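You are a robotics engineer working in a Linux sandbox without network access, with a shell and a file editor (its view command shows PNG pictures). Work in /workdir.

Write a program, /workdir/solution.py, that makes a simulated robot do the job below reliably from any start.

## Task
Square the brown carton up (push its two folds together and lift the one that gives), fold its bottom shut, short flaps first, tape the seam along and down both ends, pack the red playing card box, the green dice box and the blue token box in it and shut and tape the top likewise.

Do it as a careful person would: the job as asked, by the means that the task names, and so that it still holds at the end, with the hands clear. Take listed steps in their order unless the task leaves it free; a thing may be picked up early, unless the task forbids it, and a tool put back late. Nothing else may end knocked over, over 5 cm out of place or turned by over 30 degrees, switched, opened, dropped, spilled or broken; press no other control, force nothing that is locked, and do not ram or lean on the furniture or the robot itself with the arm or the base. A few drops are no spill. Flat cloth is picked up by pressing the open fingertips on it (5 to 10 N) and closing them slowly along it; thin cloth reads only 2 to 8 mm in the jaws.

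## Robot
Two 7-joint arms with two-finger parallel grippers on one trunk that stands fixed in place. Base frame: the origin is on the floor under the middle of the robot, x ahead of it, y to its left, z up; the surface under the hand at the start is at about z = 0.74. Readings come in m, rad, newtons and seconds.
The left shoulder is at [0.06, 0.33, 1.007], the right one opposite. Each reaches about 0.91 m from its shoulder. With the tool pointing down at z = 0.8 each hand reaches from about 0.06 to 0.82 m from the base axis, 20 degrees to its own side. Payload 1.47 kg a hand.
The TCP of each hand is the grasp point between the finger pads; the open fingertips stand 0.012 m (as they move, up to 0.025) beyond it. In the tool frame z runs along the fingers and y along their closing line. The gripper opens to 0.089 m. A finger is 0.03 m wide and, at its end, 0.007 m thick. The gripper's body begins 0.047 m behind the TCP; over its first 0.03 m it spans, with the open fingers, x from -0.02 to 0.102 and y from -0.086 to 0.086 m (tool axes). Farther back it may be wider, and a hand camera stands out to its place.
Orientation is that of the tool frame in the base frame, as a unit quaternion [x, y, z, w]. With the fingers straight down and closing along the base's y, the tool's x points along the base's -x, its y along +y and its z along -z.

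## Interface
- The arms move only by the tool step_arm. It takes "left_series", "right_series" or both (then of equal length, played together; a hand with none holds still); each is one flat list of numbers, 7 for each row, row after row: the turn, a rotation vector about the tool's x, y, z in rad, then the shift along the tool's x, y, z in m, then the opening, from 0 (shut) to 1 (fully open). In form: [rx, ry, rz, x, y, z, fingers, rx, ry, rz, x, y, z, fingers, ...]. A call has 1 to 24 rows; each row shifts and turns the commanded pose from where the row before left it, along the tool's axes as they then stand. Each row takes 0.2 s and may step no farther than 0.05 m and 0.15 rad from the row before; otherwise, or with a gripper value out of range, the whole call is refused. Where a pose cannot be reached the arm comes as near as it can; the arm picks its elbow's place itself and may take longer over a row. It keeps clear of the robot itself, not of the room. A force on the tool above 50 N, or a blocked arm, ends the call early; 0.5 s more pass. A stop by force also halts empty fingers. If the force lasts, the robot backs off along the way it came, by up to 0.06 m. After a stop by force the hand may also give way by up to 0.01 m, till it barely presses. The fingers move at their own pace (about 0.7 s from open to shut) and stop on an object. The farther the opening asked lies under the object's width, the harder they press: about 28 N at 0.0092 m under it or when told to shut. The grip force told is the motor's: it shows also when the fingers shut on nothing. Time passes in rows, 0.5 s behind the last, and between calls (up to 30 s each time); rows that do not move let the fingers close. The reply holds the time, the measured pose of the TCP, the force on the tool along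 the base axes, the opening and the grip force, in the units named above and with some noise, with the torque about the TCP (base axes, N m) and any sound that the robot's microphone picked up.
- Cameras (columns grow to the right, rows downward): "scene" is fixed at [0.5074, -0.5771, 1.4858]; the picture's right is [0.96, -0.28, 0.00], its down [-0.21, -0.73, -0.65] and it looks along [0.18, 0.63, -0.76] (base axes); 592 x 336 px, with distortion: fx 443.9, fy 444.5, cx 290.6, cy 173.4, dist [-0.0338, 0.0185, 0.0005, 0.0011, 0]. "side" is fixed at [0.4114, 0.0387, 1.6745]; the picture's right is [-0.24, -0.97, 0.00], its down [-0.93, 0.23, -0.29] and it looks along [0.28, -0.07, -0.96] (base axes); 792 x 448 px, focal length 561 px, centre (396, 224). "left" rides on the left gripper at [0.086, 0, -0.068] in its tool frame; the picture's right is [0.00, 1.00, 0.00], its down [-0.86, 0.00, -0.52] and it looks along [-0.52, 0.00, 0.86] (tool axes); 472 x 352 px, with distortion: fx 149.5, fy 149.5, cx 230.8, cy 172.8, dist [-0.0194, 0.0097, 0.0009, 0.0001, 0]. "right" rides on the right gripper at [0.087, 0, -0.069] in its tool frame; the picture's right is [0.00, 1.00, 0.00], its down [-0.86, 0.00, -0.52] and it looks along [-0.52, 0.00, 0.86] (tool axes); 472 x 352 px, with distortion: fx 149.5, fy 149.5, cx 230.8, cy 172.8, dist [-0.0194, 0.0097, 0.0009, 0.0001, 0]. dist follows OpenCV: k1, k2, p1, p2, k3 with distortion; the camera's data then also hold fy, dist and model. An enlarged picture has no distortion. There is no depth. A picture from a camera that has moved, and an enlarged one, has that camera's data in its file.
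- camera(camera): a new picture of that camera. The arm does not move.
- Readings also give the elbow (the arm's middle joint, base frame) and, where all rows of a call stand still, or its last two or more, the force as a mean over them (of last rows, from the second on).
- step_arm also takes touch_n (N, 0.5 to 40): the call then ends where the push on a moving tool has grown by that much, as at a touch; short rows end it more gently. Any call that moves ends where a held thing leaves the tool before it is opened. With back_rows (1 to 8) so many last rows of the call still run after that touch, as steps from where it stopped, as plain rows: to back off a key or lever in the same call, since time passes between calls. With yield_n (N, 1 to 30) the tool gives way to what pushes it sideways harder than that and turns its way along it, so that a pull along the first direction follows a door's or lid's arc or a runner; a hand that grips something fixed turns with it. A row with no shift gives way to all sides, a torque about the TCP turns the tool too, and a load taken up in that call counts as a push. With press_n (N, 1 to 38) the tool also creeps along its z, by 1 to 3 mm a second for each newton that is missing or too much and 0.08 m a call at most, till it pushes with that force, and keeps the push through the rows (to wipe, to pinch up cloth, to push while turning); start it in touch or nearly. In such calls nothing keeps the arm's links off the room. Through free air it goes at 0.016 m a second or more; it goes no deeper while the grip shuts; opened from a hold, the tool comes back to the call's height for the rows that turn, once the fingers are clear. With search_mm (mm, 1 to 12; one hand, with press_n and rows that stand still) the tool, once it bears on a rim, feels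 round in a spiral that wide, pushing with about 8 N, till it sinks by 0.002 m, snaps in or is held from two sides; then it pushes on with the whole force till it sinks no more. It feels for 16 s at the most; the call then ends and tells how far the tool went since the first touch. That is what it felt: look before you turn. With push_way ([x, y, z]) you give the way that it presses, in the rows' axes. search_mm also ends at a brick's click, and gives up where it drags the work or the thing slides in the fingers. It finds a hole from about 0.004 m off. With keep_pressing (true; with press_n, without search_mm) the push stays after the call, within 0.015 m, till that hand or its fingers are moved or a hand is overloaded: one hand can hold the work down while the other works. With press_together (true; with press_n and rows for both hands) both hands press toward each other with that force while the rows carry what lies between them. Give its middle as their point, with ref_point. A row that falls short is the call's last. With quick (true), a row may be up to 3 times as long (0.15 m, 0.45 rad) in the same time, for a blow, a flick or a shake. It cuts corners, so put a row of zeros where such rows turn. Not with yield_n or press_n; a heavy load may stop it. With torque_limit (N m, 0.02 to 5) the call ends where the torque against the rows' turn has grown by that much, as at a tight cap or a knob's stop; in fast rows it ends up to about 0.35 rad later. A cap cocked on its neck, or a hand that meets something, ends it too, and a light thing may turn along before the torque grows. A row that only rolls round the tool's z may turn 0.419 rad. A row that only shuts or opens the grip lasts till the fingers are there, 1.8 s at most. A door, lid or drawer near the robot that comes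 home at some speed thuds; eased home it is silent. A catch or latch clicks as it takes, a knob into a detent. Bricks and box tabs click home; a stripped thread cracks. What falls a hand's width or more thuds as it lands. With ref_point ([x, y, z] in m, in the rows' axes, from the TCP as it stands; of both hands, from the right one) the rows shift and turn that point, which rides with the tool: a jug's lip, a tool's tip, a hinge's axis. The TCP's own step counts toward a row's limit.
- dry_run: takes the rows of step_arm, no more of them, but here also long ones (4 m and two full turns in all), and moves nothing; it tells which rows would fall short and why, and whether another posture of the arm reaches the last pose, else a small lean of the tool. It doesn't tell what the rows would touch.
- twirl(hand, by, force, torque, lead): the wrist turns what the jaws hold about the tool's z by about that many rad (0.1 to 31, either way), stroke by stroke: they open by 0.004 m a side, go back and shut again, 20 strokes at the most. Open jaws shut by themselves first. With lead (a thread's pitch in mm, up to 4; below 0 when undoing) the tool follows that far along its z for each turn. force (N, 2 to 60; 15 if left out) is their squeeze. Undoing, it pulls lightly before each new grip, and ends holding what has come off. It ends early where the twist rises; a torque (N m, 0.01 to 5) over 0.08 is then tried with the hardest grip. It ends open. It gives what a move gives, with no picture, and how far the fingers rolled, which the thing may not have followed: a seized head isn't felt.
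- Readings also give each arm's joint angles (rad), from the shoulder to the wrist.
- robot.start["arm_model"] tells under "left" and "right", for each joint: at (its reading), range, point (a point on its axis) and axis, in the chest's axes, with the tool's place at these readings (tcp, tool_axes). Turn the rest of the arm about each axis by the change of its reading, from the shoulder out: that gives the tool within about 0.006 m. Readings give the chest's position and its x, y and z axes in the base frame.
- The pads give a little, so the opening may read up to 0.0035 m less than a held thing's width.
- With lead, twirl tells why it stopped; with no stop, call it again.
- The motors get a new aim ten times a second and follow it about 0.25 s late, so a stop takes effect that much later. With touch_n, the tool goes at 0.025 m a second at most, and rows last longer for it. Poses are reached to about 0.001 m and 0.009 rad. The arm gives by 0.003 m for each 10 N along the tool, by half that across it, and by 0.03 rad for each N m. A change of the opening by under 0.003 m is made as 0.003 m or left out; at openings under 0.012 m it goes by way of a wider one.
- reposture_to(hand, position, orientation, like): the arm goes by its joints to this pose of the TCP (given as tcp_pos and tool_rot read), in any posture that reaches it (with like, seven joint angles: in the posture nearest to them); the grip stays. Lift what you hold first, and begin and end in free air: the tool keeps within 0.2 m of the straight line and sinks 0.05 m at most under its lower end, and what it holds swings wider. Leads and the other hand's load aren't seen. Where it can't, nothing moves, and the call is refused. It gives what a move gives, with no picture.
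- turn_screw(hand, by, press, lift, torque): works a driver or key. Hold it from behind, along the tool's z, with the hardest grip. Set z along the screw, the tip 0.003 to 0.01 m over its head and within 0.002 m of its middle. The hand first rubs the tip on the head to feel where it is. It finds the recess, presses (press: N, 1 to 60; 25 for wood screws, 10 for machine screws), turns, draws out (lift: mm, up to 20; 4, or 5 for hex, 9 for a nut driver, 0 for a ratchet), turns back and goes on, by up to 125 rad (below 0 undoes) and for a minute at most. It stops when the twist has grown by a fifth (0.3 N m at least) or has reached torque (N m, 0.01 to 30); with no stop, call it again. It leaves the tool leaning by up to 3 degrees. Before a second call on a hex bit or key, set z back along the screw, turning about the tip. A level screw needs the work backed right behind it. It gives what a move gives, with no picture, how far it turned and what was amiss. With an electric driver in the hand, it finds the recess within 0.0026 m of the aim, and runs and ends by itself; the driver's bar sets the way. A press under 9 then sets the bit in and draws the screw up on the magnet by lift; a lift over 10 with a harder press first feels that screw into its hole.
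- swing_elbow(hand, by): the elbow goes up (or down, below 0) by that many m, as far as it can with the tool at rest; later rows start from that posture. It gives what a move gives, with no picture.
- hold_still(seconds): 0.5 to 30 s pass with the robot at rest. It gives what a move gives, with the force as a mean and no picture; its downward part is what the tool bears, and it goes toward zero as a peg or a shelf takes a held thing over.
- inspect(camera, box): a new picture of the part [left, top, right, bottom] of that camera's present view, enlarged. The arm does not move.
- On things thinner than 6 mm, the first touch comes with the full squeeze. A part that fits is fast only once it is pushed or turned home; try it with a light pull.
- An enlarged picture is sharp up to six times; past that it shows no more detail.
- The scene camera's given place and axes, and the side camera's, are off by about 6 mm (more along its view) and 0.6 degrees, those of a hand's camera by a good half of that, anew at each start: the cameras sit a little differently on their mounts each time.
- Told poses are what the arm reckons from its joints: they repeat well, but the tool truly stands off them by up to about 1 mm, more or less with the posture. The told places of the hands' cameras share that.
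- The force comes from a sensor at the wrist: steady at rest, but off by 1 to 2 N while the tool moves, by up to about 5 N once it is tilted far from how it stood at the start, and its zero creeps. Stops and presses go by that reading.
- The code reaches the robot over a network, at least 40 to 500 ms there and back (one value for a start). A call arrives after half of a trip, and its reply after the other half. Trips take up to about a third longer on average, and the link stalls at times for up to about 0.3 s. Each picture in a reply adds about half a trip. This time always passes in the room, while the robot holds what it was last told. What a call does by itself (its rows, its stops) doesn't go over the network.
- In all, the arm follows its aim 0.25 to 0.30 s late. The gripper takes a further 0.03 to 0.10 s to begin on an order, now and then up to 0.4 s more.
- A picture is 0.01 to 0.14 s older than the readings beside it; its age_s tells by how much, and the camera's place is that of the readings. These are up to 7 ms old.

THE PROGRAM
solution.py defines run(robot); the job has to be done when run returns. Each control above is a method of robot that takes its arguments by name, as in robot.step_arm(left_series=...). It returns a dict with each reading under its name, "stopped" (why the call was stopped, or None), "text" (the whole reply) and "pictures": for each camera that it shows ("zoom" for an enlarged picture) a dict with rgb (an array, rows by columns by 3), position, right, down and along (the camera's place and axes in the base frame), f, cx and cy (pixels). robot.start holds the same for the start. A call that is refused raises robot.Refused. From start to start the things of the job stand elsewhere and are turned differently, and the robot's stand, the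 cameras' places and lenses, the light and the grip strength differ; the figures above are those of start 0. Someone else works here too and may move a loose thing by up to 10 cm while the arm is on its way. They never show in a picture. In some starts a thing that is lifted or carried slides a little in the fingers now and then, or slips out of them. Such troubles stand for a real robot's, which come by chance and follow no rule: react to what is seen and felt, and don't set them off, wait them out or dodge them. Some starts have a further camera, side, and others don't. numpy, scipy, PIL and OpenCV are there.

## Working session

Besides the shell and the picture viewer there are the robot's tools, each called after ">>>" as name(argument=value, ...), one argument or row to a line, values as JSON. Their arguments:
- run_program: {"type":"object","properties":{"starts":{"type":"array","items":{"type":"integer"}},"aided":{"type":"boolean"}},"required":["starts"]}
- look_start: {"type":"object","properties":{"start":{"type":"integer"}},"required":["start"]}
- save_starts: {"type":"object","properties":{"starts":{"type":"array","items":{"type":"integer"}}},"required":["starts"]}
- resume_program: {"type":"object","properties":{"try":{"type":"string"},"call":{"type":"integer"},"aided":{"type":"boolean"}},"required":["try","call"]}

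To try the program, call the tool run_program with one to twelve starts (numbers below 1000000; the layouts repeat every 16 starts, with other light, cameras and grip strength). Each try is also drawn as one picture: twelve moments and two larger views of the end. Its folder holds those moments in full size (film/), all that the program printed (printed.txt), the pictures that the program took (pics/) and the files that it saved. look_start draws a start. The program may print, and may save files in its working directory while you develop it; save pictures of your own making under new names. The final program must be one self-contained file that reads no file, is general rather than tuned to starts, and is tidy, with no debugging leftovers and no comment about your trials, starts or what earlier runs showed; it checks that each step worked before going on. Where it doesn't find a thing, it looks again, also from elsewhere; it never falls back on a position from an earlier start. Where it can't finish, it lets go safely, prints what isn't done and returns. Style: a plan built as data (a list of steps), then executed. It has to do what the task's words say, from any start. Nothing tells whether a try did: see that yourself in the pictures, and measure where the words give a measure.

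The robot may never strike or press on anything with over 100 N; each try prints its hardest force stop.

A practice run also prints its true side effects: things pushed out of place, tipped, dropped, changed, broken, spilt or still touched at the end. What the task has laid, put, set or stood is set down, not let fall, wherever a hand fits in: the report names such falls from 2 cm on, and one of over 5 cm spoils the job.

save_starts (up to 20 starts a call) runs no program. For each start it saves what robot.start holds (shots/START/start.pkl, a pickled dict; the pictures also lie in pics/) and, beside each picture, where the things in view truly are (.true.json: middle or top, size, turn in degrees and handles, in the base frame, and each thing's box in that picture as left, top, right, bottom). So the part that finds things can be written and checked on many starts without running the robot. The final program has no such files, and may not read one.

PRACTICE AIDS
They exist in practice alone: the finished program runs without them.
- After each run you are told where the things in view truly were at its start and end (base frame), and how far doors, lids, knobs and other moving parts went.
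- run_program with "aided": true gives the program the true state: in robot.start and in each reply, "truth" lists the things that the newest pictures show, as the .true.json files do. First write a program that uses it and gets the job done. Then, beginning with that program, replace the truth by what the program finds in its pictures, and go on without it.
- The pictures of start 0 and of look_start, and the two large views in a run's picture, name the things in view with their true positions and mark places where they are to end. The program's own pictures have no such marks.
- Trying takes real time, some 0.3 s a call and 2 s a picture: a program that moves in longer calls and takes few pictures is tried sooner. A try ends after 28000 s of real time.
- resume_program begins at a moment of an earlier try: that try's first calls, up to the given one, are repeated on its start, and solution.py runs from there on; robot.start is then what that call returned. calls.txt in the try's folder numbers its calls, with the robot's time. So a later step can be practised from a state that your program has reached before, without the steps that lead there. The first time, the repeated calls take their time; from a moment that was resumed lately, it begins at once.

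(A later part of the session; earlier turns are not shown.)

```bash
cd /workdir; cat src/l_pack.py src/z_plan.py
```

```text
# ---------------------------------------------------------------------------- steps: packing

SQUEEZE = 0.0025


def seat(carton, colour, grasp):
    return carton.shifted(0, SEATS[colour][0], grasp.turn_inside - grasp.turn)


def choose_grasp(bench, colour):
    """The grasp that leaves the most room, reach and view where a box lies and in the carton, after its cost."""
    place, size = bench.places[colour], box_size(colour, bench.tipped.get(colour))
    floor, walls = bench.floor(colour, place), bench.blocks("carton")[:8]
    around, inside = bench.others(colour), walls + bench.blocks(*bench.packed)
    lid = place.world([(x * size[0], y * size[1], floor + size[2]) for x in (-0.4, 0, 0.4) for y in (-0.4, 0, 0.4)])
    best = (np.inf, None)
    for tilt, offset, turn in itertools.product(sorted(range(-30, 31, 5), key=abs), np.linspace(-1, 1, 7) * (size[1] / 2 - 0.016), (0, 180)):
        grasp = Grasp("left", size, 0, tilt, offset, turn)
        packing = grasp.pose(seat(bench.carton, colour, grasp), SEATS[colour][1], 0.005)
        room = min(hand_room(packing.moved(lift * Z), inside) for lift in (0, 0.02, 0.04))
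        there = lacking(room, 0.008, 0.002) + (tilt / 25) ** 2 + (offset / 0.02) ** 2
        for hand, way in itertools.product(HANDS, range(0, 360, 90 if size[1] < 0.06 else 180)):
            arm, grasp = bench.rig.arms[hand], Grasp(hand, size, way, tilt, offset, turn)
            picking = grasp.pose(place, floor, 0.01)
            poses = (picking, picking.moved(0.08 * Z), packing.moved(0.19 * Z))
            cost = (there + 2 * (hand == "right") + lacking([FULL_STRETCH - arm.stretch(pose) for pose in poses], 0.01, 0.004)
                    + lacking([145 - abs(arm.twist(pose) + 12) for pose in poses], 0, 6))
            if cost < best[0]:
                eye = picking.pos + 0.06 * Z + picking.rot @ bench.rig.lens[hand].position
                in_view = 1 - np.any([block.hides(lid, eye) for block in walls], 0).mean()
                room = min(hand_room(picking.moved(lift * Z), around) for lift in (0, 0.04, 0.08))
                best = min(best, (cost + lacking(room, 0.006, 0.001) + lacking(in_view, 0.9, 0.08), grasp))
    return best


def look_at_box(bench, colour):
    """Brings the nearer hand above a box and measures its place. Returns that hand."""
    rig = bench.rig
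    for _ in range(2):
        place = bench.places[colour]
        hand = "left" if place.y > bench.carton.y - 0.1 else "right"
        bench.step_aside(hand)
        ahead = unit((place.at() - rig.arms[hand].shoulder) * (1, 1, 0))
        rig.approach(**{hand: [rig.arms[hand].within_reach(Pose(place.at(height=0.25) - 0.06 * ahead, leaning(-ahead, 12, ahead), 1.0))]})
        if bench.sight(colour, hand):
            return hand
        bench.seek([colour])
    raise Failure(f"the {TITLES[colour]} is not where it seemed to be")


def slide_box(bench, colour, hand, reserved=()):
    """Slides a box under a fingertip to a free place within easy reach."""
    rig, arm, start = bench.rig, bench.rig.arms[hand], bench.places[colour]
    around = bench.others(colour)

    def cost(place):
        way = np.linspace(start.at(height=0.01), place.at(height=0.01), 6)
        return (lacking(clearance(way[2:], around), 0.055, 0.01) + lacking(clearance(way[-1], [*around, *reserved]), 0.08, 0.012)
                + lacking(0.64, np.linalg.norm((place.at() - arm.shoulder)[:2]), 0.01) + overhang(bench, [place.at()], 0.06)
                + ((place.distance(start) - 0.04) / 0.08) ** 2)

    goal = cheapest(cost, start, 0.18, 0)
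    height, plain = box_size(colour, bench.tipped.get(colour))[2], fingering(arm, start.at(), 0).rot
    leans = [plain] + [leaning(heading(yaw), 35, plain[:, 0]) for yaw in range(0, 360, 45)]

    def lean_cost(rot):
        poses = [touching(place.at(height=height), Z, rot, 0.0, gap) for place in (start, goal) for gap in (0, 0.04, 0.08)]
        return lacking([hand_room(pose, around) for pose in poses], 0.01, 0.002) + lacking(FULL_STRETCH, arm.stretch(poses[1]), 0.002)

    lean = min(leans, key=lean_cost)

    def finger(place, gap):
        return {hand: touching(place.at(height=height), Z, lean, 0.0, gap)}

    rig.approach(**{hand: [arm.within_reach(finger(start, 0.2)[hand]), finger(start, 0)[hand], finger(goal, 0)[hand]]})
    rig.move(rest=2, **{hand: [finger(start, gap)[hand] for gap in (0.05, 0.008)]})
    rig.tare(hand)
    gap, = rig.bear(partial(finger, start), -0.002, 4, -0.008)
    rig.move(step=0.01, **{hand: [finger(goal, gap)[hand], finger(goal, 0.02)[hand]]})
    bench.places[colour] = goal


def clear_away(bench, reserved):
    """Slides aside any box that lies in some blocks."""
    for colour in BOXES:
        if clearance(edge_points(bench.blocks(colour)), reserved) < 0:
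            slide_box(bench, colour, look_at_box(bench, colour), reserved)
            look_at_box(bench, colour)


def clear_work_place(bench):
    clear_away(bench, stood(WORK_ROOM, work_place(bench, box_cost=6)))


def find_grasp(bench, colour):
    """A good grasp for a box, which is slid to a better place if need be. None if it has fallen into the carton and cannot be moved."""
    for _ in range(3):
        looking = look_at_box(bench, colour)
        cost, grasp = choose_grasp(bench, colour)
        if cost < 12 + 6 * bench.attempt:
            return grasp
        if bench.floor(colour, bench.places[colour]):
            return grasp if cost < 50 else None
        slide_box(bench, colour, looking)
    raise Failure(f"the {TITLES[colour]} cannot be grasped")


def pick_up(bench, colour):
    rig, grasp, hand, place = bench.rig, bench.grasp, bench.grasp.hand, bench.places[colour]
    floor = bench.floor(colour, place)
    bench.step_aside(hand)
    above = rig.arms[hand].within_reach(grasp.pose(place, 0.21, 0.015))
    over = grasp.pose(seat(bench.carton, colour, grasp), 0.2)
    rig.approach(**{hand: [above, grasp.pose(place), above, *rig.arms[hand].way_round(above, over)]})
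    rig.move(**{hand: grasp.pose(place, floor + 0.06, 0.015)})
    rig.settle(hand)
    bench.confirm(colour, [hand])
    if rig.move(step=0.01, touch=6, **{hand: grasp.pose(place, floor, 0.01)}):
        raise Failure(f"the hand meets something at the {TITLES[colour]}")
    rig.seize(hand, colour, grasp.pose(place, floor, -SQUEEZE).grip)
    rig.shift(hand, 0.06 * Z, step=0.008)
    rig.move(**{hand: above.opened(rig.aim[hand].grip)})


def set_in(bench, colour):
    rig, grasp, hand, floor = bench.rig, bench.grasp, bench.grasp.hand, SEATS[colour][1]
    over = grasp.pose(seat(bench.carton, colour, grasp), 0.2, -SQUEEZE)
    rig.approach(**{hand: [rig.arms[hand].within_reach(over), over.moved(-0.18 * Z)]})
    if not bench.sight_carton([hand]) and not bench.sight_carton():
        raise Failure("the carton is not under the hand")
    held, goal = bench.in_hand(hand, grasp.pose(Place(0, 0, 0))), seat(bench.carton, colour, grasp)
    seated = carrying(held, goal.at(height=floor), goal.axes)
    rig.move(step=0.025, **{hand: [seated.moved((height - floor) * Z) for height in (0.175, 0.105)]})
    rig.lower(hand, seated, over.grip + 0.17)
    bench.places[colour] = goal
    rig.shift(hand, 0.06 * Z, step=0.015)
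    rig.rise(0.22, [hand])
    if not bench.sight(colour, hand, (0.015, 0.04)):
        bench.view_carton()
        if not any(bench.sight(colour, hand, (0.04,)) for hand in HANDS):
            raise Failure(f"the {TITLES[colour]} is not to be seen in the carton")


def pack(bench, colour):
    if colour not in bench.rig.holding.values():
        if colour in bench.rig.lost:
            bench.view_carton(choices=dict.fromkeys((NEAR, RIGHT, FAR, LEFT), range(-70, 41, 5)))
        bench.grasp = find_grasp(bench, colour)
        if bench.grasp:
            pick_up(bench, colour)
    if bench.grasp:
        set_in(bench, colour)
    bench.packed.append(colour)


def return_box(bench, colour):
    rig, grasp, place = bench.rig, bench.grasp, bench.places[colour]
    laid = grasp.pose(place, bench.floor(colour, place), -SQUEEZE)
    rig.approach(**{grasp.hand: [rig.arms[grasp.hand].lifted(laid, 0.24), laid]})
    rig.move(**{grasp.hand: laid.moved(0.045 * Z)})
    rig.lower(grasp.hand, laid, laid.grip + 0.25)
    rig.rise(0.24, [grasp.hand])


# ---------------------------------------------------------------------------- the plan

def take_hands_clear(bench):
    bench.rig.rise(FREE_AIR)


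class Step(NamedTuple):
    title: str
    action: object
    arguments: tuple = ()


PLAN = [
    Step("find the carton", find_carton),
    Step("find the tape gun, the boxes and the free room", find_the_rest),
    Step("clear a place to work", clear_work_place),
    Step("slide the carton clear", make_room),
    Step("square the carton", square),
    Step("stand it bottom up", roll, ("on flaps",)),
    Step("fold the bottom's short flaps", fold_short_flaps),
    Step("fold the bottom's long flaps", fold_long_flaps),
    Step("take the tape gun", take_gun),
    Step("tape the bottom", tape),
    Step("put the gun back", return_gun),
    Step("look the bottom over", look_over),
    Step("lay the carton on its side", roll, ("lying",)),
    Step("stand it upright", roll, ("upright",)),
    Step("spread the top's long flaps", spread_flaps),
    Step("pack the red playing card box", pack, ("red",)),
    Step("pack the green dice box", pack, ("green",)),
    Step("pack the blue token box", pack, ("blue",)),
    Step("fold the top's short flaps", fold_short_flaps),
    Step("fold the top's long flaps", fold_long_flaps),
    Step("take the tape gun again", take_gun),
    Step("tape the top", tape),
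    Step("put the gun back for good", return_gun),
    Step("look the top over", look_over),
    Step("take the hands clear", take_hands_clear),
]
ATTEMPTS = 6


def let_go(bench):
    """Takes the hands off the work: the tape gun first, while the left hand still steadies the carton."""
    rig = bench.rig
    for hands in (["right"], ["left"]) if rig.holding["right"] == "gun" else (HANDS,):
        with suppress(*rig.troubles):
            rig.back_off(hands)


def empty_hands(bench):
    for name in filter(None, list(bench.rig.holding.values())):
        if name in BOXES:
            return_box(bench, name)
        else:
            return_gun(bench)


def restore(bench):
    """Brings the standing carton back to the work place if it has got far from it."""
    if bench.stance != "lying":
        goal = work_place(bench)
        if bench.carton.distance(goal) > 0.04 or abs(bench.carton.yaw - goal.yaw) > 12:
            empty_hands(bench)
            roll(bench, bench.stance)


def perform(bench, step):
    """Tries a step a few times, each time from what is then to be seen. True if it worked."""
    for bench.attempt in range(ATTEMPTS):
        try:
            if bench.attempt % 2:
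                restore(bench)
            step.action(bench, *step.arguments)
            return True
        except bench.rig.troubles as trouble:
            print(f"{step.title}: {trouble}")
            let_go(bench)
    return False


def run(robot):
    bench = Bench(Rig(robot))
    for index, step in enumerate(PLAN):
        if not perform(bench, step):
            perform(bench, Step("put down what the hands hold", empty_hands))
            print("Not done: " + "; ".join(step.title for step in PLAN[index:]))
            return
    print("The carton is packed and taped.")
```

```bash
cd /workdir; cat src/e_rig.py
```

```text
# ---------------------------------------------------------------------------- the robot

class Rig:
    """The robot: it takes its hands along paths of poses, and pictures with their cameras."""

    def __init__(self, robot):
        self.robot = robot
        self.troubles = (Failure, robot.Refused, ValueError)
        self.reading = dict(robot.start)
        self.arms = {hand: Arm(hand, robot.start["arm_model"][hand], np.array(robot.start["chest position"])) for hand in HANDS}
        self.aim = {hand: self.measured(hand, 1.0) for hand in HANDS}
        self.lens = {hand: View.of(robot.start["pictures"][hand]).placed(pose.rot.T, -pose.pos @ pose.rot)
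                     for hand, pose in self.aim.items()}
        self.mount_error = {hand: np.zeros(6) for hand in HANDS}
        self.zero = {hand: np.zeros(3) for hand in HANDS}
        self.holding = dict.fromkeys(HANDS)
        self.lost = set()      # what has left the fingers unasked and is not yet set right
        self.sounds = []
        self.obstacles = list  # gives the blocks that the arms keep away from

    def call(self, name, **arguments):
        reply = getattr(self.robot, name)(**arguments)
        self.reading.update(reply)
        for line in re.findall(r"heard: (.*)", reply["text"]):
            self.sounds += re.findall(r"\w+", line)
        return reply

    def measured(self, hand, grip=None):
        rot = Rotation.from_quat(self.reading[hand + "_tool_rot"]).as_matrix()
        return Pose(np.array(self.reading[hand + "_tcp_pos"]), rot, self.aim[hand].grip if grip is None else grip)

    def force(self, hand):
        return self.reading[hand + "_wrist_force"] - self.zero[hand]

    def tare(self, *hands):
        self.zero.update({hand: np.array(self.reading[hand + "_wrist_force"]) for hand in hands})

    def width(self, hand):
        return self.reading[hand + "_gripper_width"]

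    def joints(self, hand):
        return np.array(self.reading[hand + "_joint angles"])

    def move(self, step=0.04, turn=0.13, rest=0, touch=None, **ways):
        """Takes hands through their poses, in time with each other. True where a touch ended the move."""
        ways = {hand: way if isinstance(way, list) else [way] for hand, way in ways.items()}
        return self.play({hand: path + path[-1:] * rest for hand, path in subdivided(self.aim, ways, step, turn).items()}, touch)

    def play(self, paths, touch):
        arguments = {"touch_n": touch} if touch else {}
        while any(paths.values()):
            for hand, path in paths.items():
                rows = []
                for pose in path[:24]:
                    last, self.aim[hand] = self.aim[hand], pose
                    rows += [*turn_vector(last.rot.T @ pose.rot), *(pose.pos - last.pos) @ last.rot, pose.grip]
                arguments[hand + "_series"] = [float(number) for number in rows]
            reply = self.call("step_arm", **arguments)
            stop = reply["stopped"]
            if stop or "out of reach" in reply["text"]:
                self.aim.update({hand: self.measured(hand) for hand in paths})
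                if not stop:
                    raise Failure("a hand cannot reach its place")
                if "held thing left" not in stop:
                    if touch and "as much as was asked" in stop:
                        return True
                    raise Failure("the arm was stopped: " + stop)
                self.check_holds()
                row = re.search(r"row (\d+)", stop)
                done = int(row.group(1)) if row else 24
                return self.move(step=0.02, touch=touch, **{hand: path[done:] or path[-1:] for hand, path in paths.items()})
            self.check_holds()
            paths = {hand: path[24:] for hand, path in paths.items()}
        return False

    def check_holds(self):
        for hand, name in self.holding.items():
            if name and self.width(hand) < self.aim[hand].grip * FULL_OPENING + 0.0015:
                self.holding[hand] = None
                self.lost.add(name)
                raise Failure(f"the {TITLES[name]} is not between the fingers")

    def shift(self, hand, by, **options):
        return self.move(**{hand: self.aim[hand].moved(by)}, **options)

    def bear(self, poses_at, gaps, force, deepest):
        """Narrows a gap for each hand in `poses_at(gap)` until they push with a force. Returns these gaps."""
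        outward = {hand: unit(pose.pos - poses_at(0)[hand].pos) for hand, pose in poses_at(0.01).items()}
        gaps, give, last = np.broadcast_to(gaps, len(outward)), 0.00045, None
        for _ in range(10):
            self.move(step=0.004, rest=2, **{hand: poses_at(gap)[hand] for hand, gap in zip(outward, gaps)})
            missing = force - np.array([self.force(hand) @ way for hand, way in outward.items()])
            if abs(missing.mean()) < 1.5:
                return gaps
            if gaps.max() <= deepest and missing.mean() > 0:
                break
            if last and missing.mean() * last < 0:
                give /= 1 - missing.mean() / last
            gaps, last = np.maximum(gaps - np.clip(missing * give, -0.005, 0.005), deepest), missing.mean()
        raise Failure("the hands do not meet what they should press on")

    def grip(self, **openings):
        self.move(**{hand: self.aim[hand].opened(grip) for hand, grip in openings.items()})

    def seize(self, hand, name, grip):
        self.holding[hand] = name
        self.grip(**{hand: grip})

    def lower(self, hand, pose, opening):
        """Lowers what a hand holds until it bears, which it should do near a pose, and opens the fingers."""
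        self.move(step=0.004, touch=3, **{hand: pose.moved(-0.008 * Z)})
        if self.aim[hand].pos[2] > pose.pos[2] + 0.018:
            raise Failure(f"the {TITLES[self.holding[hand]]} meets something on its way down")
        self.holding[hand] = None
        self.grip(**{hand: opening})

    def back_off(self, hands):
        """Takes hands off what they press on and up into free air. They keep only what they are meant to hold."""
        self.settle(*hands)
        poses = {}
        for hand in hands:
            pose, force = self.aim[hand], np.maximum(self.force(hand), (-np.inf, -np.inf, 0))
            caught = not self.holding[hand] and self.width(hand) > pose.grip * FULL_OPENING + 0.002
            poses[hand] = pose.moved(0.015 * force / max(np.linalg.norm(force), 5)).opened(1.0 if caught else pose.grip)
        self.move(step=0.004, **poses)
        self.rise(FREE_AIR, hands, step=0.015)

    def settle(self, *hands):
        """In free air: takes the measured pose as the start of the next move, which then makes up for any drift."""
        self.aim.update({hand: self.measured(hand) for hand in hands})

    def approach(self, elbow=(-12, 70), **ways):
        """In free air: takes hands to the first poses of their ways, in postures from which the arms follow the rest with ease."""
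        for hand, way in ways.items():
            free = FREE_AIR
            if self.holding[hand] == "gun":
                free += GUN_HANG
                self.ease_elbow(hand, way, elbow)
            arm, joints = self.arms[hand], self.joints(hand)
            high = arm.lifted(way[0] if len(ways) == 1 else way[0]._replace(pos=self.aim[hand].pos), free)
            effort = partial(arm.effort, elbow=elbow, obstacles=self.obstacles())
            direct, anew = (subdivided({hand: start}, {hand: lead + way}, 0.08, 0.25)[hand]
                            for start, lead in ((self.aim[hand], arm.way_round(self.aim[hand], way[0])), (high, [])))
            options = [(effort(joints, direct), ())]
            if options[0][0] > 2:
                options += [(2 + effort(start, anew) + 0.15 * np.sum((start - joints)[:6] ** 2), tuple(start))
                            for swivel in np.linspace(elbow[0], elbow[1] - 10, 5) for start in arm.postures(high, swivel)]
            cost, start = min(options)
            if cost == np.inf:
                raise Failure("a hand cannot reach its place")
            if start:
                self.rise(free, ways)
                self.reposture(hand, high, np.array(start))
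        self.move(**{hand: self.arms[hand].way_round(self.aim[hand], way[0]) for hand, way in ways.items()})
        self.settle(*ways)

    def ease_elbow(self, hand, way, elbow):
        """In free air: swings the elbow to where the arm follows a way with most ease, the hand staying where it is."""
        arm, pose = self.arms[hand], self.aim[hand]
        path = subdivided({hand: pose}, {hand: way}, 0.08, 0.25)[hand]
        swung = [arm.solve(self.joints(hand), pose, swivel) for swivel in range(*elbow, 5)]
        best = min([self.joints(hand)] + [each for each in swung if each is not None and arm.room(each).min() > 0.12],
                   key=lambda each: arm.effort(each, path, elbow, self.obstacles()))
        if np.abs(best - self.joints(hand)).max() > 0.1:
            self.reposture(hand, pose, best)

    def reposture(self, hand, pose, joints):
        """Goes to a pose by the joints, if need be in stages."""
        arm = self.arms[hand]
        start = self.joints(hand)
        for parts in (1, 2, 4):
            try:
                for share in np.arange(1, parts + 1) / parts:
                    like = start + share * (joints - start)
                    pos, rot = (pose.pos, pose.rot) if share == 1 else arm.forward(like)[:2]
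                    pos = np.r_[pos[:2], max(pos[2], min(pose.pos[2], self.aim[hand].pos[2]))]
                    stop = self.call("reposture_to", hand=hand, position=pos.tolist(), like=like.tolist(),
                                     orientation=Rotation.from_matrix(rot).as_quat().tolist())["stopped"]
                    self.settle(hand)
                    if stop:
                        raise Failure("the arm was stopped: " + stop)
                return
            except self.robot.Refused:
                start = self.joints(hand)
        raise Failure("the arm finds no way to its next posture")

    def rise(self, height, hands=HANDS, **options):
        """Takes hands straight up to a height over the table, if they are lower."""
        low = {hand: self.arms[hand].lifted(self.aim[hand], height) for hand in hands if self.aim[hand].pos[2] < TABLE + height - 0.01}
        if low:
            self.move(**low, **options)

    def picture(self, hand, points=None, margin=0.0):
        """A new picture from a hand's camera, enlarged to show the given points with a margin around them."""
        poses = {each: self.measured(each, self.width(each) / FULL_OPENING) for each in HANDS}
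        lens = self.lens[hand].placed(poses[hand].rot, poses[hand].pos)
        low, high = np.zeros(2), lens.size
        if points is not None:
            pixels = lens.project(np.concatenate([points + margin * way for way in (X, Y, -X, -Y)]))
            low = np.clip(pixels.min(0) - 4, 0, lens.size - 60)
            high = np.clip(pixels.max(0) + 4, low + 60, lens.size)
        view = View.of(self.call("inspect", camera=hand, box=[int(edge) for edge in (*low, *high)])["pictures"]["zoom"])
        view.in_the_way = [block for pose in poses.values() for block in hand_blocks(pose)[1:]]
        return corrected(view, poses[hand], self.mount_error[hand])
```

```bash
cd /workdir; cat src/g_bench.py src/j_fold.py; cat dev/harness.py
```

```text
# ---------------------------------------------------------------------------- what is known of the table

WALLS, NEAR, RIGHT, FAR, LEFT = range(5)  # the carton's angles: between its walls, and the folds of its upper flaps


class Bench:
    """Where the things are and what state the carton is in, kept up to date by looking."""

    def __init__(self, rig):
        self.rig = rig
        self.places = {}
        self.front = None        # the table's front edge, heading into the table
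        self.leftmost = None     # how far to the left along that edge the table is known to go
        self.stance = "lying"
        self.angles = np.array([2.0, 0, 0, 0, 0])
        self.lower = 0           # the fold of the lower flaps
        self.doubts = []         # other states that the carton may be in
        self.packed = []         # the boxes that are done
        self.tipped = {}         # for a thing that has fallen, whether it lies on another side
        self.home = None         # the place that the gun was taken from
        self.grasp = None        # of the box that was picked up last
        self.attempt = 0         # how often the present step has been tried before
        rig.obstacles = partial(self.blocks, "carton", "leaflet")

    @property
    def carton(self):
        return self.places["carton"]

    @property
    def state(self):
        return self.carton, self.stance, self.angles.copy(), self.lower

    @state.setter
    def state(self, state):
        self.places["carton"], self.stance, self.angles[:], self.lower = state

    @property
    def taped(self):
        """Only tape holds the upper long flaps flat."""
        return self.angles[NEAR] == self.angles[FAR] == 90

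    @property
    def top(self):
        """The height of the carton's highest point."""
        return edge_points(self.blocks("carton"), 0.03)[:, 2].max() - TABLE

    def floor(self, name, place):
        """The height of what a thing rests on at a place: the table, the carton's bottom or the red box in its middle."""
        along, across, _ = abs(self.carton.local(place.at()))
        if self.stance != "upright" or along > END or across > FLANK:
            return 0.0
        return SEATS[name][1] if name in SEATS and along < 0.04 else BOARD

    def shape_at(self, name, place, tipped):
        return gun_blocks(tipped) if name == "gun" else box_blocks(box_size(name, tipped), self.floor(name, place))

    def shape(self, name):
        if name == "carton":
            return carton_blocks(self.stance, self.angles[0], self.angles[1:], self.lower)
        return leaflet_blocks() if name == "leaflet" else self.shape_at(name, self.places[name], self.tipped.get(name))

    def sides(self, name):
        """Whether a thing may be lying as it should, and whether tipped."""
        return (False, True) if name in self.rig.lost else (False,)

    def blocks(self, *names):
        return [block for name in names if name in self.places for block in stood(self.shape(name), self.places[name])]

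    def others(self, *names):
        return self.blocks(*(name for name in self.places if name not in names))

    def overviews(self):
        """Pictures of the whole table from high up, each time with two more from elsewhere."""
        views = []
        self.rig.rise(0.35)
        for x, left, right in ((0.47, 0.04, -0.55), (0.56, 0.14, -0.38), (0.40, -0.06, -0.66)):
            ways = {hand: [Pose(np.array([x, y, TABLE + 0.37]), tool_axes(-Z, -SIDE[hand] * Y), 1.0)]
                    for hand, y in zip(HANDS, (left, right)) if not self.rig.holding[hand]}
            self.rig.approach(**ways)
            views += [self.rig.picture(hand) for hand in ways]
            yield views

    def sight(self, name, hand, reaches=(0.025, 0.15)):
        """Looks for the gun or a box near its known place, from where the hand is. True if it is there."""
        for reach in reaches:
            known, found = self.places[name], []
            views = [self.rig.picture(hand, edge_points(self.blocks(name), 0.02), reach + 0.02).without_print(known.at())]
            views[0].in_the_way += self.blocks("carton")[:8]
            for tipped in self.sides(name):
                look = look_of(name, tipped, self.floor(name, known))
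                place, contrast = spot(views, look, known, reach, self.blocks(*{"gun", "red"} - {name, *self.packed}))
                outline = Outline(partial(self.shape_at, name, place, tipped), spacing=0.005)
                fit = outline.refine(views, outline.search(views, place, 0.018, 12 if name == "gun" else 90, 0.003, 4))
                if contrast > 0.2 and fit.support > 0.55:
                    found.append((fit.support - 0.05 * tipped, fit.place, tipped))
            if found:
                _, self.places[name], self.tipped[name] = max(found)
                return True
        return False

    def glance_around(self):
        """Notes where the gun and the boxes on the table now lie, as far as the hands see them from where they are."""
        for name in ("gun", *BOXES):
            if name not in self.packed:
                self.sight(name, self.nearest_hand(self.places[name]))

    def nearest_hand(self, place):
        return min((hand for hand in HANDS if not self.rig.holding[hand]), key=lambda hand: abs(self.rig.aim[hand].pos[1] - place.y))

    def in_hand(self, hand, grasped):
        """How the thing in a hand hangs, as a pose in the tool's axes; `grasped` is the hand at the thing lying at the origin."""
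        name, pose = self.rig.holding[hand], self.rig.measured(hand)
        rot = grasped.rot @ pose.rot.T
        shape = self.shape_at(name, Place(0, 0, 0), self.tipped.get(name))
        points = (edge_points(stood(shape, Place(0, 0, 0)), 0.02) - grasped.pos) @ rot + pose.pos
        views = [self.rig.picture(hand, points, 0.02).without_print(pose.pos).placed(rot, grasped.pos - rot @ pose.pos)]

        def hanging(droop, sunk):
            pivot, spin = grasped.pos - TABLE * Z, turn_matrix(np.radians(droop) * grasped.rot[:, 1])
            return spin, pivot - spin @ pivot - 0.001 * sunk * Z

        outline = Outline(lambda *slip: [block.placed(*hanging(*slip)) for block in shape], (0, 0), 0.004)
        shapes = list(itertools.product(range(-12, 13, 4), range(-3, 10, 3)))
        fit = outline.refine(views, outline.search(views, Place(0, 0, 0), 0.015, 0, 0.003, shapes=shapes))
        if fit.support < 0.4:
            raise Failure(f"the {TITLES[name]} is not in the hand as it should be")
        spin, shift = hanging(*fit.angles)
        return Pose((fit.place.world(shift) - grasped.pos) @ grasped.rot, grasped.rot.T @ fit.place.axes @ spin, pose.grip)

    def pick_out(self, name, views):
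        """Takes a closer look at the two likeliest places of a thing in some overviews. True if it is at one of them."""
        known, ruled_out = dict(self.places), self.blocks(*{"gun"} - {name})
        for _ in range(2):
            spots = [spot(views, look_of(name, tipped), Place(0.55, -0.25, 0), 0.65, ruled_out) for tipped in self.sides(name)]
            place = self.places[name] = max(spots, key=itemgetter(1))[0]
            ruled_out += self.blocks(name)
            if self.sight(name, self.nearest_hand(place), (0.025,)):
                return True
        self.places = known
        return False

    def seek(self, names):
        """Looks all over the table for the gun or for boxes."""
        missing = names
        for views in self.overviews():
            missing = [name for name in missing if not self.pick_out(name, views)]
            if not missing:
                return views
        raise Failure("not found: " + ", ".join(TITLES[name] for name in missing))

    def fit_carton(self, views, reach, turn, choices):
        """Matches the carton with pictures. The angles that have choices are measured, the others kept."""
        def build(*free):
            angles = self.angles.copy()
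            angles[list(choices)] = free
            return carton_blocks(self.stance, angles[0], angles[1:], self.lower) + (tape_blocks(self.stance) if self.taped else [])

        coarse, fine = (Outline(build, self.angles[list(choices)], spacing) for spacing in (0.014, 0.008))
        place = self.carton if reach < 0.03 else coarse.search(views, self.carton, reach, turn, 0.008, 5)
        shapes = [(angle, *coarse.angles[1:]) for angle in choices.get(WALLS, ())]
        place = coarse.search(views, place, 0.02 + 0.001 * len(shapes), 12, shapes=shapes)
        if choices:
            coarse.angles = coarse.bend(views, place, dict(enumerate(choices.values())))
            place = coarse.search(views, place, 0.008, 3, 0.002, 1.5)
            coarse.angles = coarse.bend(views, place, dict(enumerate(choices.values())))
        return fine.refine(views, place, coarse.angles)

    def likeliest(self, hands, choices, reach, turn):
        """Of the states that the carton may be in, the one that new pictures bear out best, after how well they do."""
        states = (*self.doubts, self.state)
        views = [self.rig.picture(hand, edge_points(self.blocks("carton"), 0.03), reach) for hand in hands]
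        found = []
        for self.state in states:
            fit = self.fit_carton(views, reach, turn, choices)
            self.places["carton"], self.angles[list(choices)] = fit.place, fit.angles
            found.append((fit.support, self.state))
        self.state = states[-1]
        return max(found, key=itemgetter(0))

    def sight_carton(self, hands=HANDS, choices=None, around=(0.13, 40)):
        """Looks for the carton from where the hands are: at its known place and, unless it is plainly there, around it."""
        look, known = partial(self.likeliest, hands, choices or {}), self.state
        support, state = look(0.02, 12)
        if support < 0.6:
            self.state = look(*around)[1]
            support, state = max((support, state), look(0.02, 12), key=itemgetter(0))
        seen = support > 0.46
        self.state, self.doubts = (state, []) if seen else (known, self.doubts)
        return seen

    def stand_by(self, hands=HANDS, rise=0.0):
        """Takes hands to their places above the carton's ends."""
        height = max(self.top, 0.12) + 0.08 + rise
        poses = beside(self.carton._replace(yaw=np.clip(self.carton.yaw, -115, -70)), height)
        self.rig.rise(height - 0.03, hands)
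        self.rig.approach(**{hand: [self.rig.arms[hand].within_reach(poses[hand])] for hand in hands})

    def step_aside(self, working):
        """Lifts both hands over the flaps and takes the idle one out of the way."""
        idle = HANDS[working == "left"]
        self.rig.rise(0.24)
        self.rig.approach(**{idle: [Pose(np.array([0.45, -0.48 * SIDE[idle] - 0.12, TABLE + 0.33]), tool_axes(-Z, -SIDE[idle] * Y), 1.0)]})

    def view_carton(self, hands=HANDS, choices=None):
        """Measures the carton from above its ends, if need be from higher up and farther around."""
        for rise, around in ((0.0, (0.13, 40)), (0.12, (0.2, 60))):
            self.stand_by(hands, rise)
            if self.sight_carton(hands, choices, around):
                return self.carton
        raise Failure("the carton is not to be seen as it should stand")

    def confirm(self, name, hands=HANDS):
        """A last look before touching a thing."""
        before = self.places[name]
        seen = self.sight_carton(hands) if name == "carton" else self.sight(name, hands[0])
        after = self.places[name]
        if not seen or before.distance(after) > 0.008 or abs(wrap(after.yaw - before.yaw, 90)) > 6:
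            raise Failure(f"the {TITLES[name]} is not where it was")
        self.places[name] = before


# ---------------------------------------------------------------------------- steps: rolling and folding

# From stance to stance: where the hands clamp (toward the robot, up) and how far the right fingers are spread.
CLAMPS = {("lying", "on flaps"): (0.015, 0.032, 0.55), ("on flaps", "lying"): (0.04, 0.015, 0.35),
          ("lying", "upright"): (0.023, 0.03, 0.35)}


def roll(bench, stance):
    """Clamps the carton between both hands and sets it on the work place in a stance, rolling it away from the robot."""
    rig, start = bench.rig, bench.view_carton()
    goal, low, high, turn = work_place(bench), MIDDLE[bench.stance], MIDDLE[stance], 90 * (stance != bench.stance)
    *hold, spread = CLAMPS.get((bench.stance, stance), (0, 0.012, 0.35))
    carry = 0.045 if crowding(bench, WORK_ROOM[:1], 0.005)(start.toward(goal, 0.5)) else 0.012

    def hands(share, lift, gap, grip=spread):
        height = low * cos(turn * share) + high * sin(turn * share) + lift
        return clamping(start.toward(goal, share), height, turn * share, hold, gap, grip)

    def set_down(share):
        rig.move(step=0.004, rest=1, **hands(share, 0, gap))
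        rig.move(step=0.004, **hands(share, 0, 0.004, spread + 0.1))
        away = clamping(start.toward(goal, share), (low, high)[share] + 0.1, 60 * share, hold, 0.06)
        rig.move(step=0.02, **series([hands(share, 0, 0.025), away]))

    rig.approach(**series([hands(0, bench.top - low + 0.07, 0.06), hands(0, 0, 0), *(hands(part / 6, carry, 0) for part in range(7))]))
    rig.move(**hands(0, 0.07, 0.05))
    rig.settle(*HANDS)
    bench.confirm("carton")
    rig.move(step=0.025, rest=2, **hands(0, 0, 0.015))
    rig.tare(*HANDS)
    gap = rig.bear(partial(hands, 0, 0), -0.004, 8 + 2 * len(bench.packed), -0.016).mean()
    way = [hands(share, carry, gap) for share in np.linspace(0, 1, 13)]
    try:
        rig.move(step=0.02, **series(way))
    except Failure:
        reached = np.argmin([np.linalg.norm(pair["right"].pos - rig.aim["right"].pos) for pair in way])
        rig.move(step=0.02, **series(way[reached::-1]))
        set_down(0)
        raise
    set_down(1)
    bench.doubts = [(goal, *bench.state[1:])]
    bench.state = (goal, stance, (90, 0, 0, 0, 0), 90) if stance == "lying" else (goal, stance, bench.angles, bench.lower)
    bench.view_carton(choices={WALLS: np.arange(74, 107, 4)})
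    if bench.stance != stance:
        raise Failure("the carton has not rolled over")
    if abs(bench.angles[WALLS] - 90) > 7 + bench.attempt:
        raise Failure("the carton does not stand square")
    bench.angles[WALLS] = (bench.angles[WALLS] + 90) / 2  # the folded flaps draw it toward square


def bend_flaps(bench, flaps, poses, goals, rest):
    """Bends two opposite flaps to their goals and eases them back to where they should rest. Returns their folds.

    At first the fingers wipe toward the hinges, which presses the light carton down so that it does not slide.
    """
    rig, any_fold = bench.rig, dict.fromkeys(flaps, np.arange(-80, max(rest, 10) + 41, 4))
    hands = partial(poses, bench.view_carton(choices=any_fold), bench.stance)
    start, goals, way = bench.angles[list(flaps)], np.broadcast_to(goals, 2), np.sign(rest)
    upright = way * np.maximum(way * start, 0)
    rig.approach(**series([raised(hands(start, 0.01, 0.06), 0.08), hands(goals / 2), hands(goals)]))
    rig.move(rest=2, **hands(start, 0.01, 0.06))
    bending = [hands(folds, 0, np.interp(abs(folds - upright).min(), (0, 40), (0.06, 0.04)))
               for folds in np.linspace(upright, goals, abs(goals).max() // 10)]
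    if rig.move(step=0.006, rest=1, touch=24, **series(bending)):
        raise Failure("a flap is blocked")
    rig.move(step=0.012, **series([hands(folds) for folds in np.linspace(goals, rest - 15 * way, 8)[1:]]))
    bench.angles[list(flaps)] = rest
    bench.view_carton(choices=any_fold)
    return bench.angles[list(flaps)]


def fold_short_flaps(bench):
    """Bends both short flaps far in, so that they spring back to level. One that has stayed too high is bent farther."""
    goals = np.where(bench.angles[[LEFT, RIGHT]] > 88, 155, min(168 + 4 * bench.attempt, 178))
    if bend_flaps(bench, (LEFT, RIGHT), on_short_flaps, goals, 90).min() < 85 - bench.attempt / 2:
        raise Failure("a short flap has sprung back too far")


def fold_long_flaps(bench):
    """Folds both long flaps down; they spring back half way. If they have not gone down, the short ones were too high."""
    if bench.attempt:
        bench.view_carton(choices=dict.fromkeys((NEAR, FAR), np.arange(-80, 80, 4)))
        if bench.angles[[NEAR, FAR]].max() < 20:
            fold_short_flaps(bench)
    if bend_flaps(bench, (NEAR, FAR), on_long_flaps, 92, 42).min() < 25:
        raise Failure("a long flap is not folded")


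def spread_flaps(bench):
    """Bends the long flaps outward to make room for a hand."""
    if bend_flaps(bench, (NEAR, FAR), partial(on_long_flaps, face=-1, tilt=20), -110, -56).max() > -42:
        raise Failure("a long flap is still in the way")
import pickle, os, sys, time, glob, traceback
np.set_printoptions(precision=4, suppress=True, linewidth=170)
TRUTH={}; SEEN={}; COUNT=[0]; VIEWS=[]; BENCH=[None]; LOG=open('log.txt','w'); BRIEF=[]
def log(*a): print(COUNT[0],*a,file=LOG); LOG.flush()
def _note(r):
    for t in r.get('truth') or []:
        k=t['name'].replace('brown carton ',''); TRUTH[k]=t; SEEN[k]=COUNT[0]
_call=Rig.call
def _where():
    fs=[f for f in traceback.extract_stack() if f.name not in('_where','_call2','play','move','call','<module>','shift','grip','run','perform','<lambda>','<listcomp>','_picture2','picture','wrapped') and f.filename==_call.__code__.co_filename]
    return '>'.join(f.name for f in fs[:3])+''
def _call2(s,name,**a):
    try: r=_call(s,name,**a)
    except s.robot.Refused as e: log('REFUSED',name,str(e)[:200]); COUNT[0]+=int(CFG.get('refcount',0)); raise
    COUNT[0]+=1; _note(r)
    if name!='inspect':
        extra=[l for l in r['text'].split('\n') if not l.startswith(('t:','left_','right_','chest','left joints','right joints','stops so far'))]
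        hs=[h for h in HANDS if h+'_series' in a or a.get('hand')==h]
        log('t%.0f'%r['t'],_where(),*['%s F%s w%.1f/%.0f e%.1f sw%.0f q%s'%(h[0].upper(),np.round(s.force(h),1),1e3*s.width(h),r[h+'_grasp_force'],1e3*np.linalg.norm(s.measured(h).pos-s.aim[h].pos),s.arms[h].swivel(s.joints(h)),np.round(s.joints(h)[4:],1)) for h in hs],('TEXT '+' | '.join(extra)[:260]) if extra else '')
    return r
Rig.call=_call2
_picture=Rig.picture
def _picture2(s,hand,*a,**k):
    v=_picture(s,hand,*a,**k); v.pose=s.measured(hand); v.hand=hand; VIEWS.append(v); del VIEWS[:-8]; return v
Rig.picture=_picture2
def plain(o):
    if isinstance(o,(Pose,Place,Block,Fit,Grasp)): return ('@',type(o).__name__,[plain(x) for x in o])
    if isinstance(o,(Rig,Bench,Arm,View)): return ('@@',type(o).__name__,{k:plain(v) for k,v in o.__dict__.items() if k not in('robot','tones','unhidden','obstacles','troubles')})
    if isinstance(o,dict): return {k:plain(v) for k,v in o.items() if k not in('pictures','truth')}
    if isinstance(o,list) or type(o) is tuple and any(isinstance(x,Place) for x in o): return [plain(v) for v in o]
    return o
def rich(o):
    if isinstance(o,tuple) and len(o)==3 and isinstance(o[0],str) and o[0]=='@': return None if o[1]=='Grasp' and len(o[2])<6 else globals()[o[1]](*[rich(x) for x in o[2]])
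    if isinstance(o,tuple) and len(o)==3 and isinstance(o[0],str) and o[0]=='@@':
        x=object.__new__(globals()[o[1]]); x.__dict__.update(rich(o[2])); return x
    if isinstance(o,dict): return {k:rich(v) for k,v in o.items()}
    if isinstance(o,list): return [rich(v) for v in o]
    return o
def fresh(n=2): return {k:t for k,t in TRUTH.items() if SEEN[k]>COUNT[0]-n}
def keep(tag,views,**more):
    b=BENCH[0]
    pickle.dump(plain(dict(tag=tag,views=list(views),truth=fresh(len(views)),T=fresh(len(views)),bench={k:v for k,v in b.__dict__.items() if k!='rig'},**more)),open('shot_%04d_%s.pkl'%(COUNT[0],tag),'wb'))
exec(open('/workdir/dev/truth.py').read())
_fit=Bench.fit_carton
def _fit2(s,views,reach,turn,choices):
    t=time.process_time(); f=_fit(s,views,reach,turn,choices); keep('carton',views,args=[reach,turn,choices],fit=f)
    log('FIT',s.stance,'n%d'%len(views),'at',np.round(f.place,3),'sup %.2f'%f.support,dict(zip(choices,np.round(f.angles).astype(int).tolist())),carton_error(fresh(len(views)),s,f),'%.1fs'%(time.process_time()-t)); return f
Bench.fit_carton=_fit2
_sight=Bench.sight
def _sight2(s,name,*a,**k):
    r=_sight(s,name,*a,**k); keep(name,VIEWS[-1:]); T=fresh(1).get(NAMES[name])
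    log('SIGHT',name,r,'tipped'*bool(s.tipped.get(name)),np.round(s.places[name],3),'err',err(s.places[name],Place(*T['centre'][:2],T['yaw']),360 if name=='gun' else 180) if T else '?'); return r
Bench.sight=_sight2
def _sig(r): return np.r_[r['t']/100,r['left_tcp_pos'],r['right_tcp_pos']]
def run(robot):
    first=0; t0=time.time()
    if robot.start['t']>0.5:
        fs=glob.glob('/workdir/dev/st/*.st'); f=min(fs,key=lambda f:(round(np.linalg.norm(np.array(os.path.basename(f)[:-3].split('_'),float)-_sig(robot.start)),3),-os.path.getmtime(f)))
        f='/workdir/runs/'+CFG['state']+'.st' if 'state' in CFG else f
        bench,first,COUNT[0],tr=pickle.load(open(f,'rb')); bench=rich(bench); bench.rig.robot=robot; bench.rig.troubles=(Failure,robot.Refused); bench.packed=list(bench.packed); bench.rig.__dict__.setdefault('lost',set()); bench.__dict__.setdefault('home',bench.places.get('gun')); bench.rig.reading.update(robot.start); TRUTH.update(tr); SEEN.update(dict.fromkeys(tr,-9))
        log('resumed',os.path.basename(f),_sig(robot.start))
        for o,n in((bench,Bench(bench.rig)),):
            for k,v in n.__dict__.items(): o.__dict__.setdefault(k,v)
        bench.rig.obstacles=partial(bench.blocks,'carton','leaflet')
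    else: bench=Bench(Rig(robot))
    BENCH[0]=bench; _note(robot.start)
    globals()['ATTEMPTS']=int(CFG.get('tries',ATTEMPTS))
    try:
        if 'before' in globals(): before(bench)
        for i in range(first,len(PLAN)+1):
            pickle.dump((plain(bench),i,COUNT[0],TRUTH),open('/workdir/dev/st/'+'_'.join('%.4f'%x for x in _sig(bench.rig.reading))+'.st','wb'))
            pickle.dump((plain(bench),i,COUNT[0],TRUTH),open('%d.st'%i,'wb'))
            BRIEF.append('%d@%d'%(i,COUNT[0]))
            if i>=int(CFG.get('stop',len(PLAN))): break
            log('=====',i,PLAN[i].title)
            if not perform(bench,PLAN[i]): print('GAVE UP',i,PLAN[i].title); break
        if 'after' in globals(): after(bench)
    except Exception: print('CRASH',repr(sys.exc_info()[1])[:200],*['%s:%d'%(f.name,f.lineno) for f in traceback.extract_tb(sys.exc_info()[2])])
    print(' '.join(BRIEF),'t %.0f real %.0f'%(bench.rig.reading['t'],time.time()-t0))
_inhand=Bench.in_hand
def _inhand2(s,hand,grasped):
    name=s.rig.holding[hand]; r=None
    try: r=_inhand(s,hand,grasped); return r
    finally:
        p=s.rig.measured(hand); keep('held'+name,VIEWS[-1:],grasped=grasped); T=fresh(1).get(NAMES[name])
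        if r is not None:
            c=p.pos+p.rot@(r.pos+r.rot@((GUN_MIDDLE if name=='gun' else BOXES[name][2]/2)*Z))
            log('HELD',name,'slip',np.round(1e3*(grasped.rot@r.pos+grasped.pos-TABLE*Z),1),np.round(np.degrees(turn_vector(grasped.rot@r.rot)),1),'err',np.round(1e3*(c-T['centre']),1) if T else '?')
Bench.in_hand=_inhand2

_cg=choose_grasp
def choose_grasp(b,c):
    r=_cg(b,c); log('GRASP',c,'%.1f'%r[0],r[1] and '%s %s way %d tilt %d off %.3f in %d'%r[1]); return r

_letgo=let_go
def let_go(b):
    log('TROUBLE',repr(sys.exc_info()[1]),'<'.join('%s:%d'%(f.name,f.lineno) for f in traceback.extract_tb(sys.exc_info()[2])[:0:-1])); _letgo(b)
_ct=seam_is_taped
def seam_is_taped(b):
    r=_ct(b); keep('tape',VIEWS[-2:]); log('SEAM',r); return r
_me=mount_errors
def mount_errors(shots,outline):
    r=_me(shots,outline); keep('mount',[s[2] for s in shots],fits=[s[3] for s in shots]); log('MOUNT',*[np.round(1e3*r[h],1) for h in HANDS]); return r
```

```bash
cd /workdir; awk '/===== 16/,/===== 18/' runs/065_start29/log.txt | grep -E "GRASP|HELD|lower|TROUBLE|set_in |SIGHT|FIT|=====" | cut -c1-260 | head -70
```

```text
279 ===== 16 pack the green dice box
283 SIGHT green True  [  0.515  -0.039 165.287] err 0.1 -1.2 -0.7
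283 GRASP green 2.0 right (0.052, 0.055, 0.036) way 180 tilt 0 off 0.000 in 0
288 SIGHT green True  [  0.515  -0.039 165.121] err 0.0 -1.4 -0.9
294 FIT upright n1 at [  0.454  -0.234 -73.029] sup 0.76 {} ERR -0.7 -0.7 -0.2 z 0.1 | walls 92 flaps [-52, 0, -53, 0] 0.3s
295 HELD green slip [-0.2  6.2 -4.1] [10.3  0.   0.1] err [-2.5 -1.4 -5.2]
296 t619 pack>set_in R F[-0.8 -0.5 -0.9] w51.3/15 e0.3 sw18 q[-0.4  0.7  0.3] 
297 t625 pack>set_in>lower R F[-0.7 -0.5  0.1] w51.3/15 e7.7 sw7 q[-0.3  0.3  0.1] TEXT stopped in row 23 (right hand): the force on the tool changed by as much as was asked; the commanded pose now lies on the row's line, as far along as the tool got
298 t626 pack>set_in>lower R F[-0.5 -0.4  0.3] w62.8/0 e0.0 sw7 q[-0.3  0.3  0.1] 
299 t628 pack>set_in R F[-0.8 -0.1  0.1] w62.8/0 e1.4 sw15 q[-0.4  0.6  0.2] 
301 SIGHT green True  [  0.422  -0.242 105.747] err -0.9 0.3 -0.3
301 ===== 17 pack the blue token box
305 SIGHT blue True  [ 0.654 -0.001 64.064] err 0.3 -0.8 0.1
305 GRASP blue 1.5 left (0.055, 0.07, 0.032) way 180 tilt -30 off 0.006 in 0
309 SIGHT blue True  [ 0.655 -0.001 64.32 ] err 0.7 -1.3 0.3
315 FIT upright n1 at [  0.456  -0.235 -72.922] sup 0.72 {} ERR 0.6 -1.3 -0.1 z 0.1 | walls 92 flaps [-52, 0, -53, 0] 0.3s
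316 HELD blue slip [-2.6 -4.4  4.1] [-0.7  0.  -0.5] err [ 5.1 -1.1  4. ]
317 t665 pack>set_in L F[-0.3  3.4 -2.6] w54.5/16 e1.4 sw-0 q[-0.6  1.1  1.6] 
318 t668 pack>set_in>lower L F[ 0.   3.8 -1.9] w54.5/16 e50.3 sw-1 q[-0.6  1.   1.7] TEXT stopped in row 12 (left hand): the force on the tool changed by as much as was asked; the commanded pose now lies on the row's line, as far along as the tool got
318 TROUBLE Failure('the blue token box meets something on its way down') lower:858<set_in:1968<pack:1986
322 FIT upright n1 at [  0.456  -0.234 -72.945] sup 0.72 {} ERR 0.5 -1.2 -0.1 z 0.1 | walls 92 flaps [-52, 0, -53, 0] 0.3s
323 HELD blue slip [-2.6 -3.8  3.9] [ 0.4 -0.  -0.1] err [ 4.6 -1.5  3.1]
324 t680 pack>set_in L F[ 0.   3.5 -2.7] w54.5/16 e1.1 sw-1 q[-0.6  1.1  1.6] 
325 t683 pack>set_in>lower L F[ 0.3  3.6 -1.4] w54.5/16 e50.8 sw-2 q[-0.6  1.   1.7] TEXT stopped in row 13 (left hand): the force on the tool changed by as much as was asked; the commanded pose now lies on the row's line, as far along as the tool got
325 TROUBLE Failure('the blue token box meets something on its way down') lower:858<set_in:1968<pack:1986
329 FIT upright n1 at [  0.455  -0.234 -72.977] sup 0.73 {} ERR 0.5 -1.0 -0.1 z 0.1 | walls 92 flaps [-52, 0, -53, 0] 0.3s
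330 HELD blue slip [-1.1 -0.5 -0.9] [ 0.9 -0.  -0. ] err [ 1.  -1.4 -1.2]
331 t694 pack>set_in L F[ 0.5  3.7 -2.7] w54.5/16 e1.2 sw-2 q[-0.6  1.1  1.6] 
332 t697 pack>set_in>lower L F[ 0.2  3.4 -3.4] w54.5/15 e44.4 sw-3 q[-0.6  1.   1.7] TEXT stopped in row 14 (left hand): the force on the tool changed by as much as was asked; the commanded pose now lies on the row's line, as far along as the tool got
332 TROUBLE Failure('the blue token box meets something on its way down') lower:858<set_in:1968<pack:1986
336 FIT upright n1 at [  0.455  -0.234 -72.963] sup 0.75 {} ERR 0.4 -0.8 -0.1 z 0.1 | walls 92 flaps [-52, 0, -53, 0] 0.3s
337 HELD blue slip [-0.9 -0.8 -1.7] [ 0.9 -0.  -0. ] err [ 1.  -1.5 -1.2]
338 t709 pack>set_in L F[ 0.4  3.8 -2.7] w54.5/16 e0.9 sw-3 q[-0.6  1.1  1.6] 
339 t714 pack>set_in>lower L F[-0.2  3.9 -1.2] w54.5/16 e9.4 sw-4 q[-0.6  0.9  1.7] TEXT stopped in row 23 (left hand): the force on the tool changed by as much as was asked; the commanded pose now lies on the row's line, as far along as the tool got
340 t716 pack>set_in>lower L F[ 0.2  3.5 -1. ] w64.9/0 e0.1 sw-4 q[-0.6  0.9  1.7] 
341 t717 pack>set_in L F[ 0.3  3.6 -1. ] w64.9/0 e1.4 sw-3 q[-0.6  1.   1.7] 
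343 SIGHT blue True  [  0.485  -0.227 106.549] err 1.2 -0.6 -0.5
343 ===== 18 fold the top's short flaps
```

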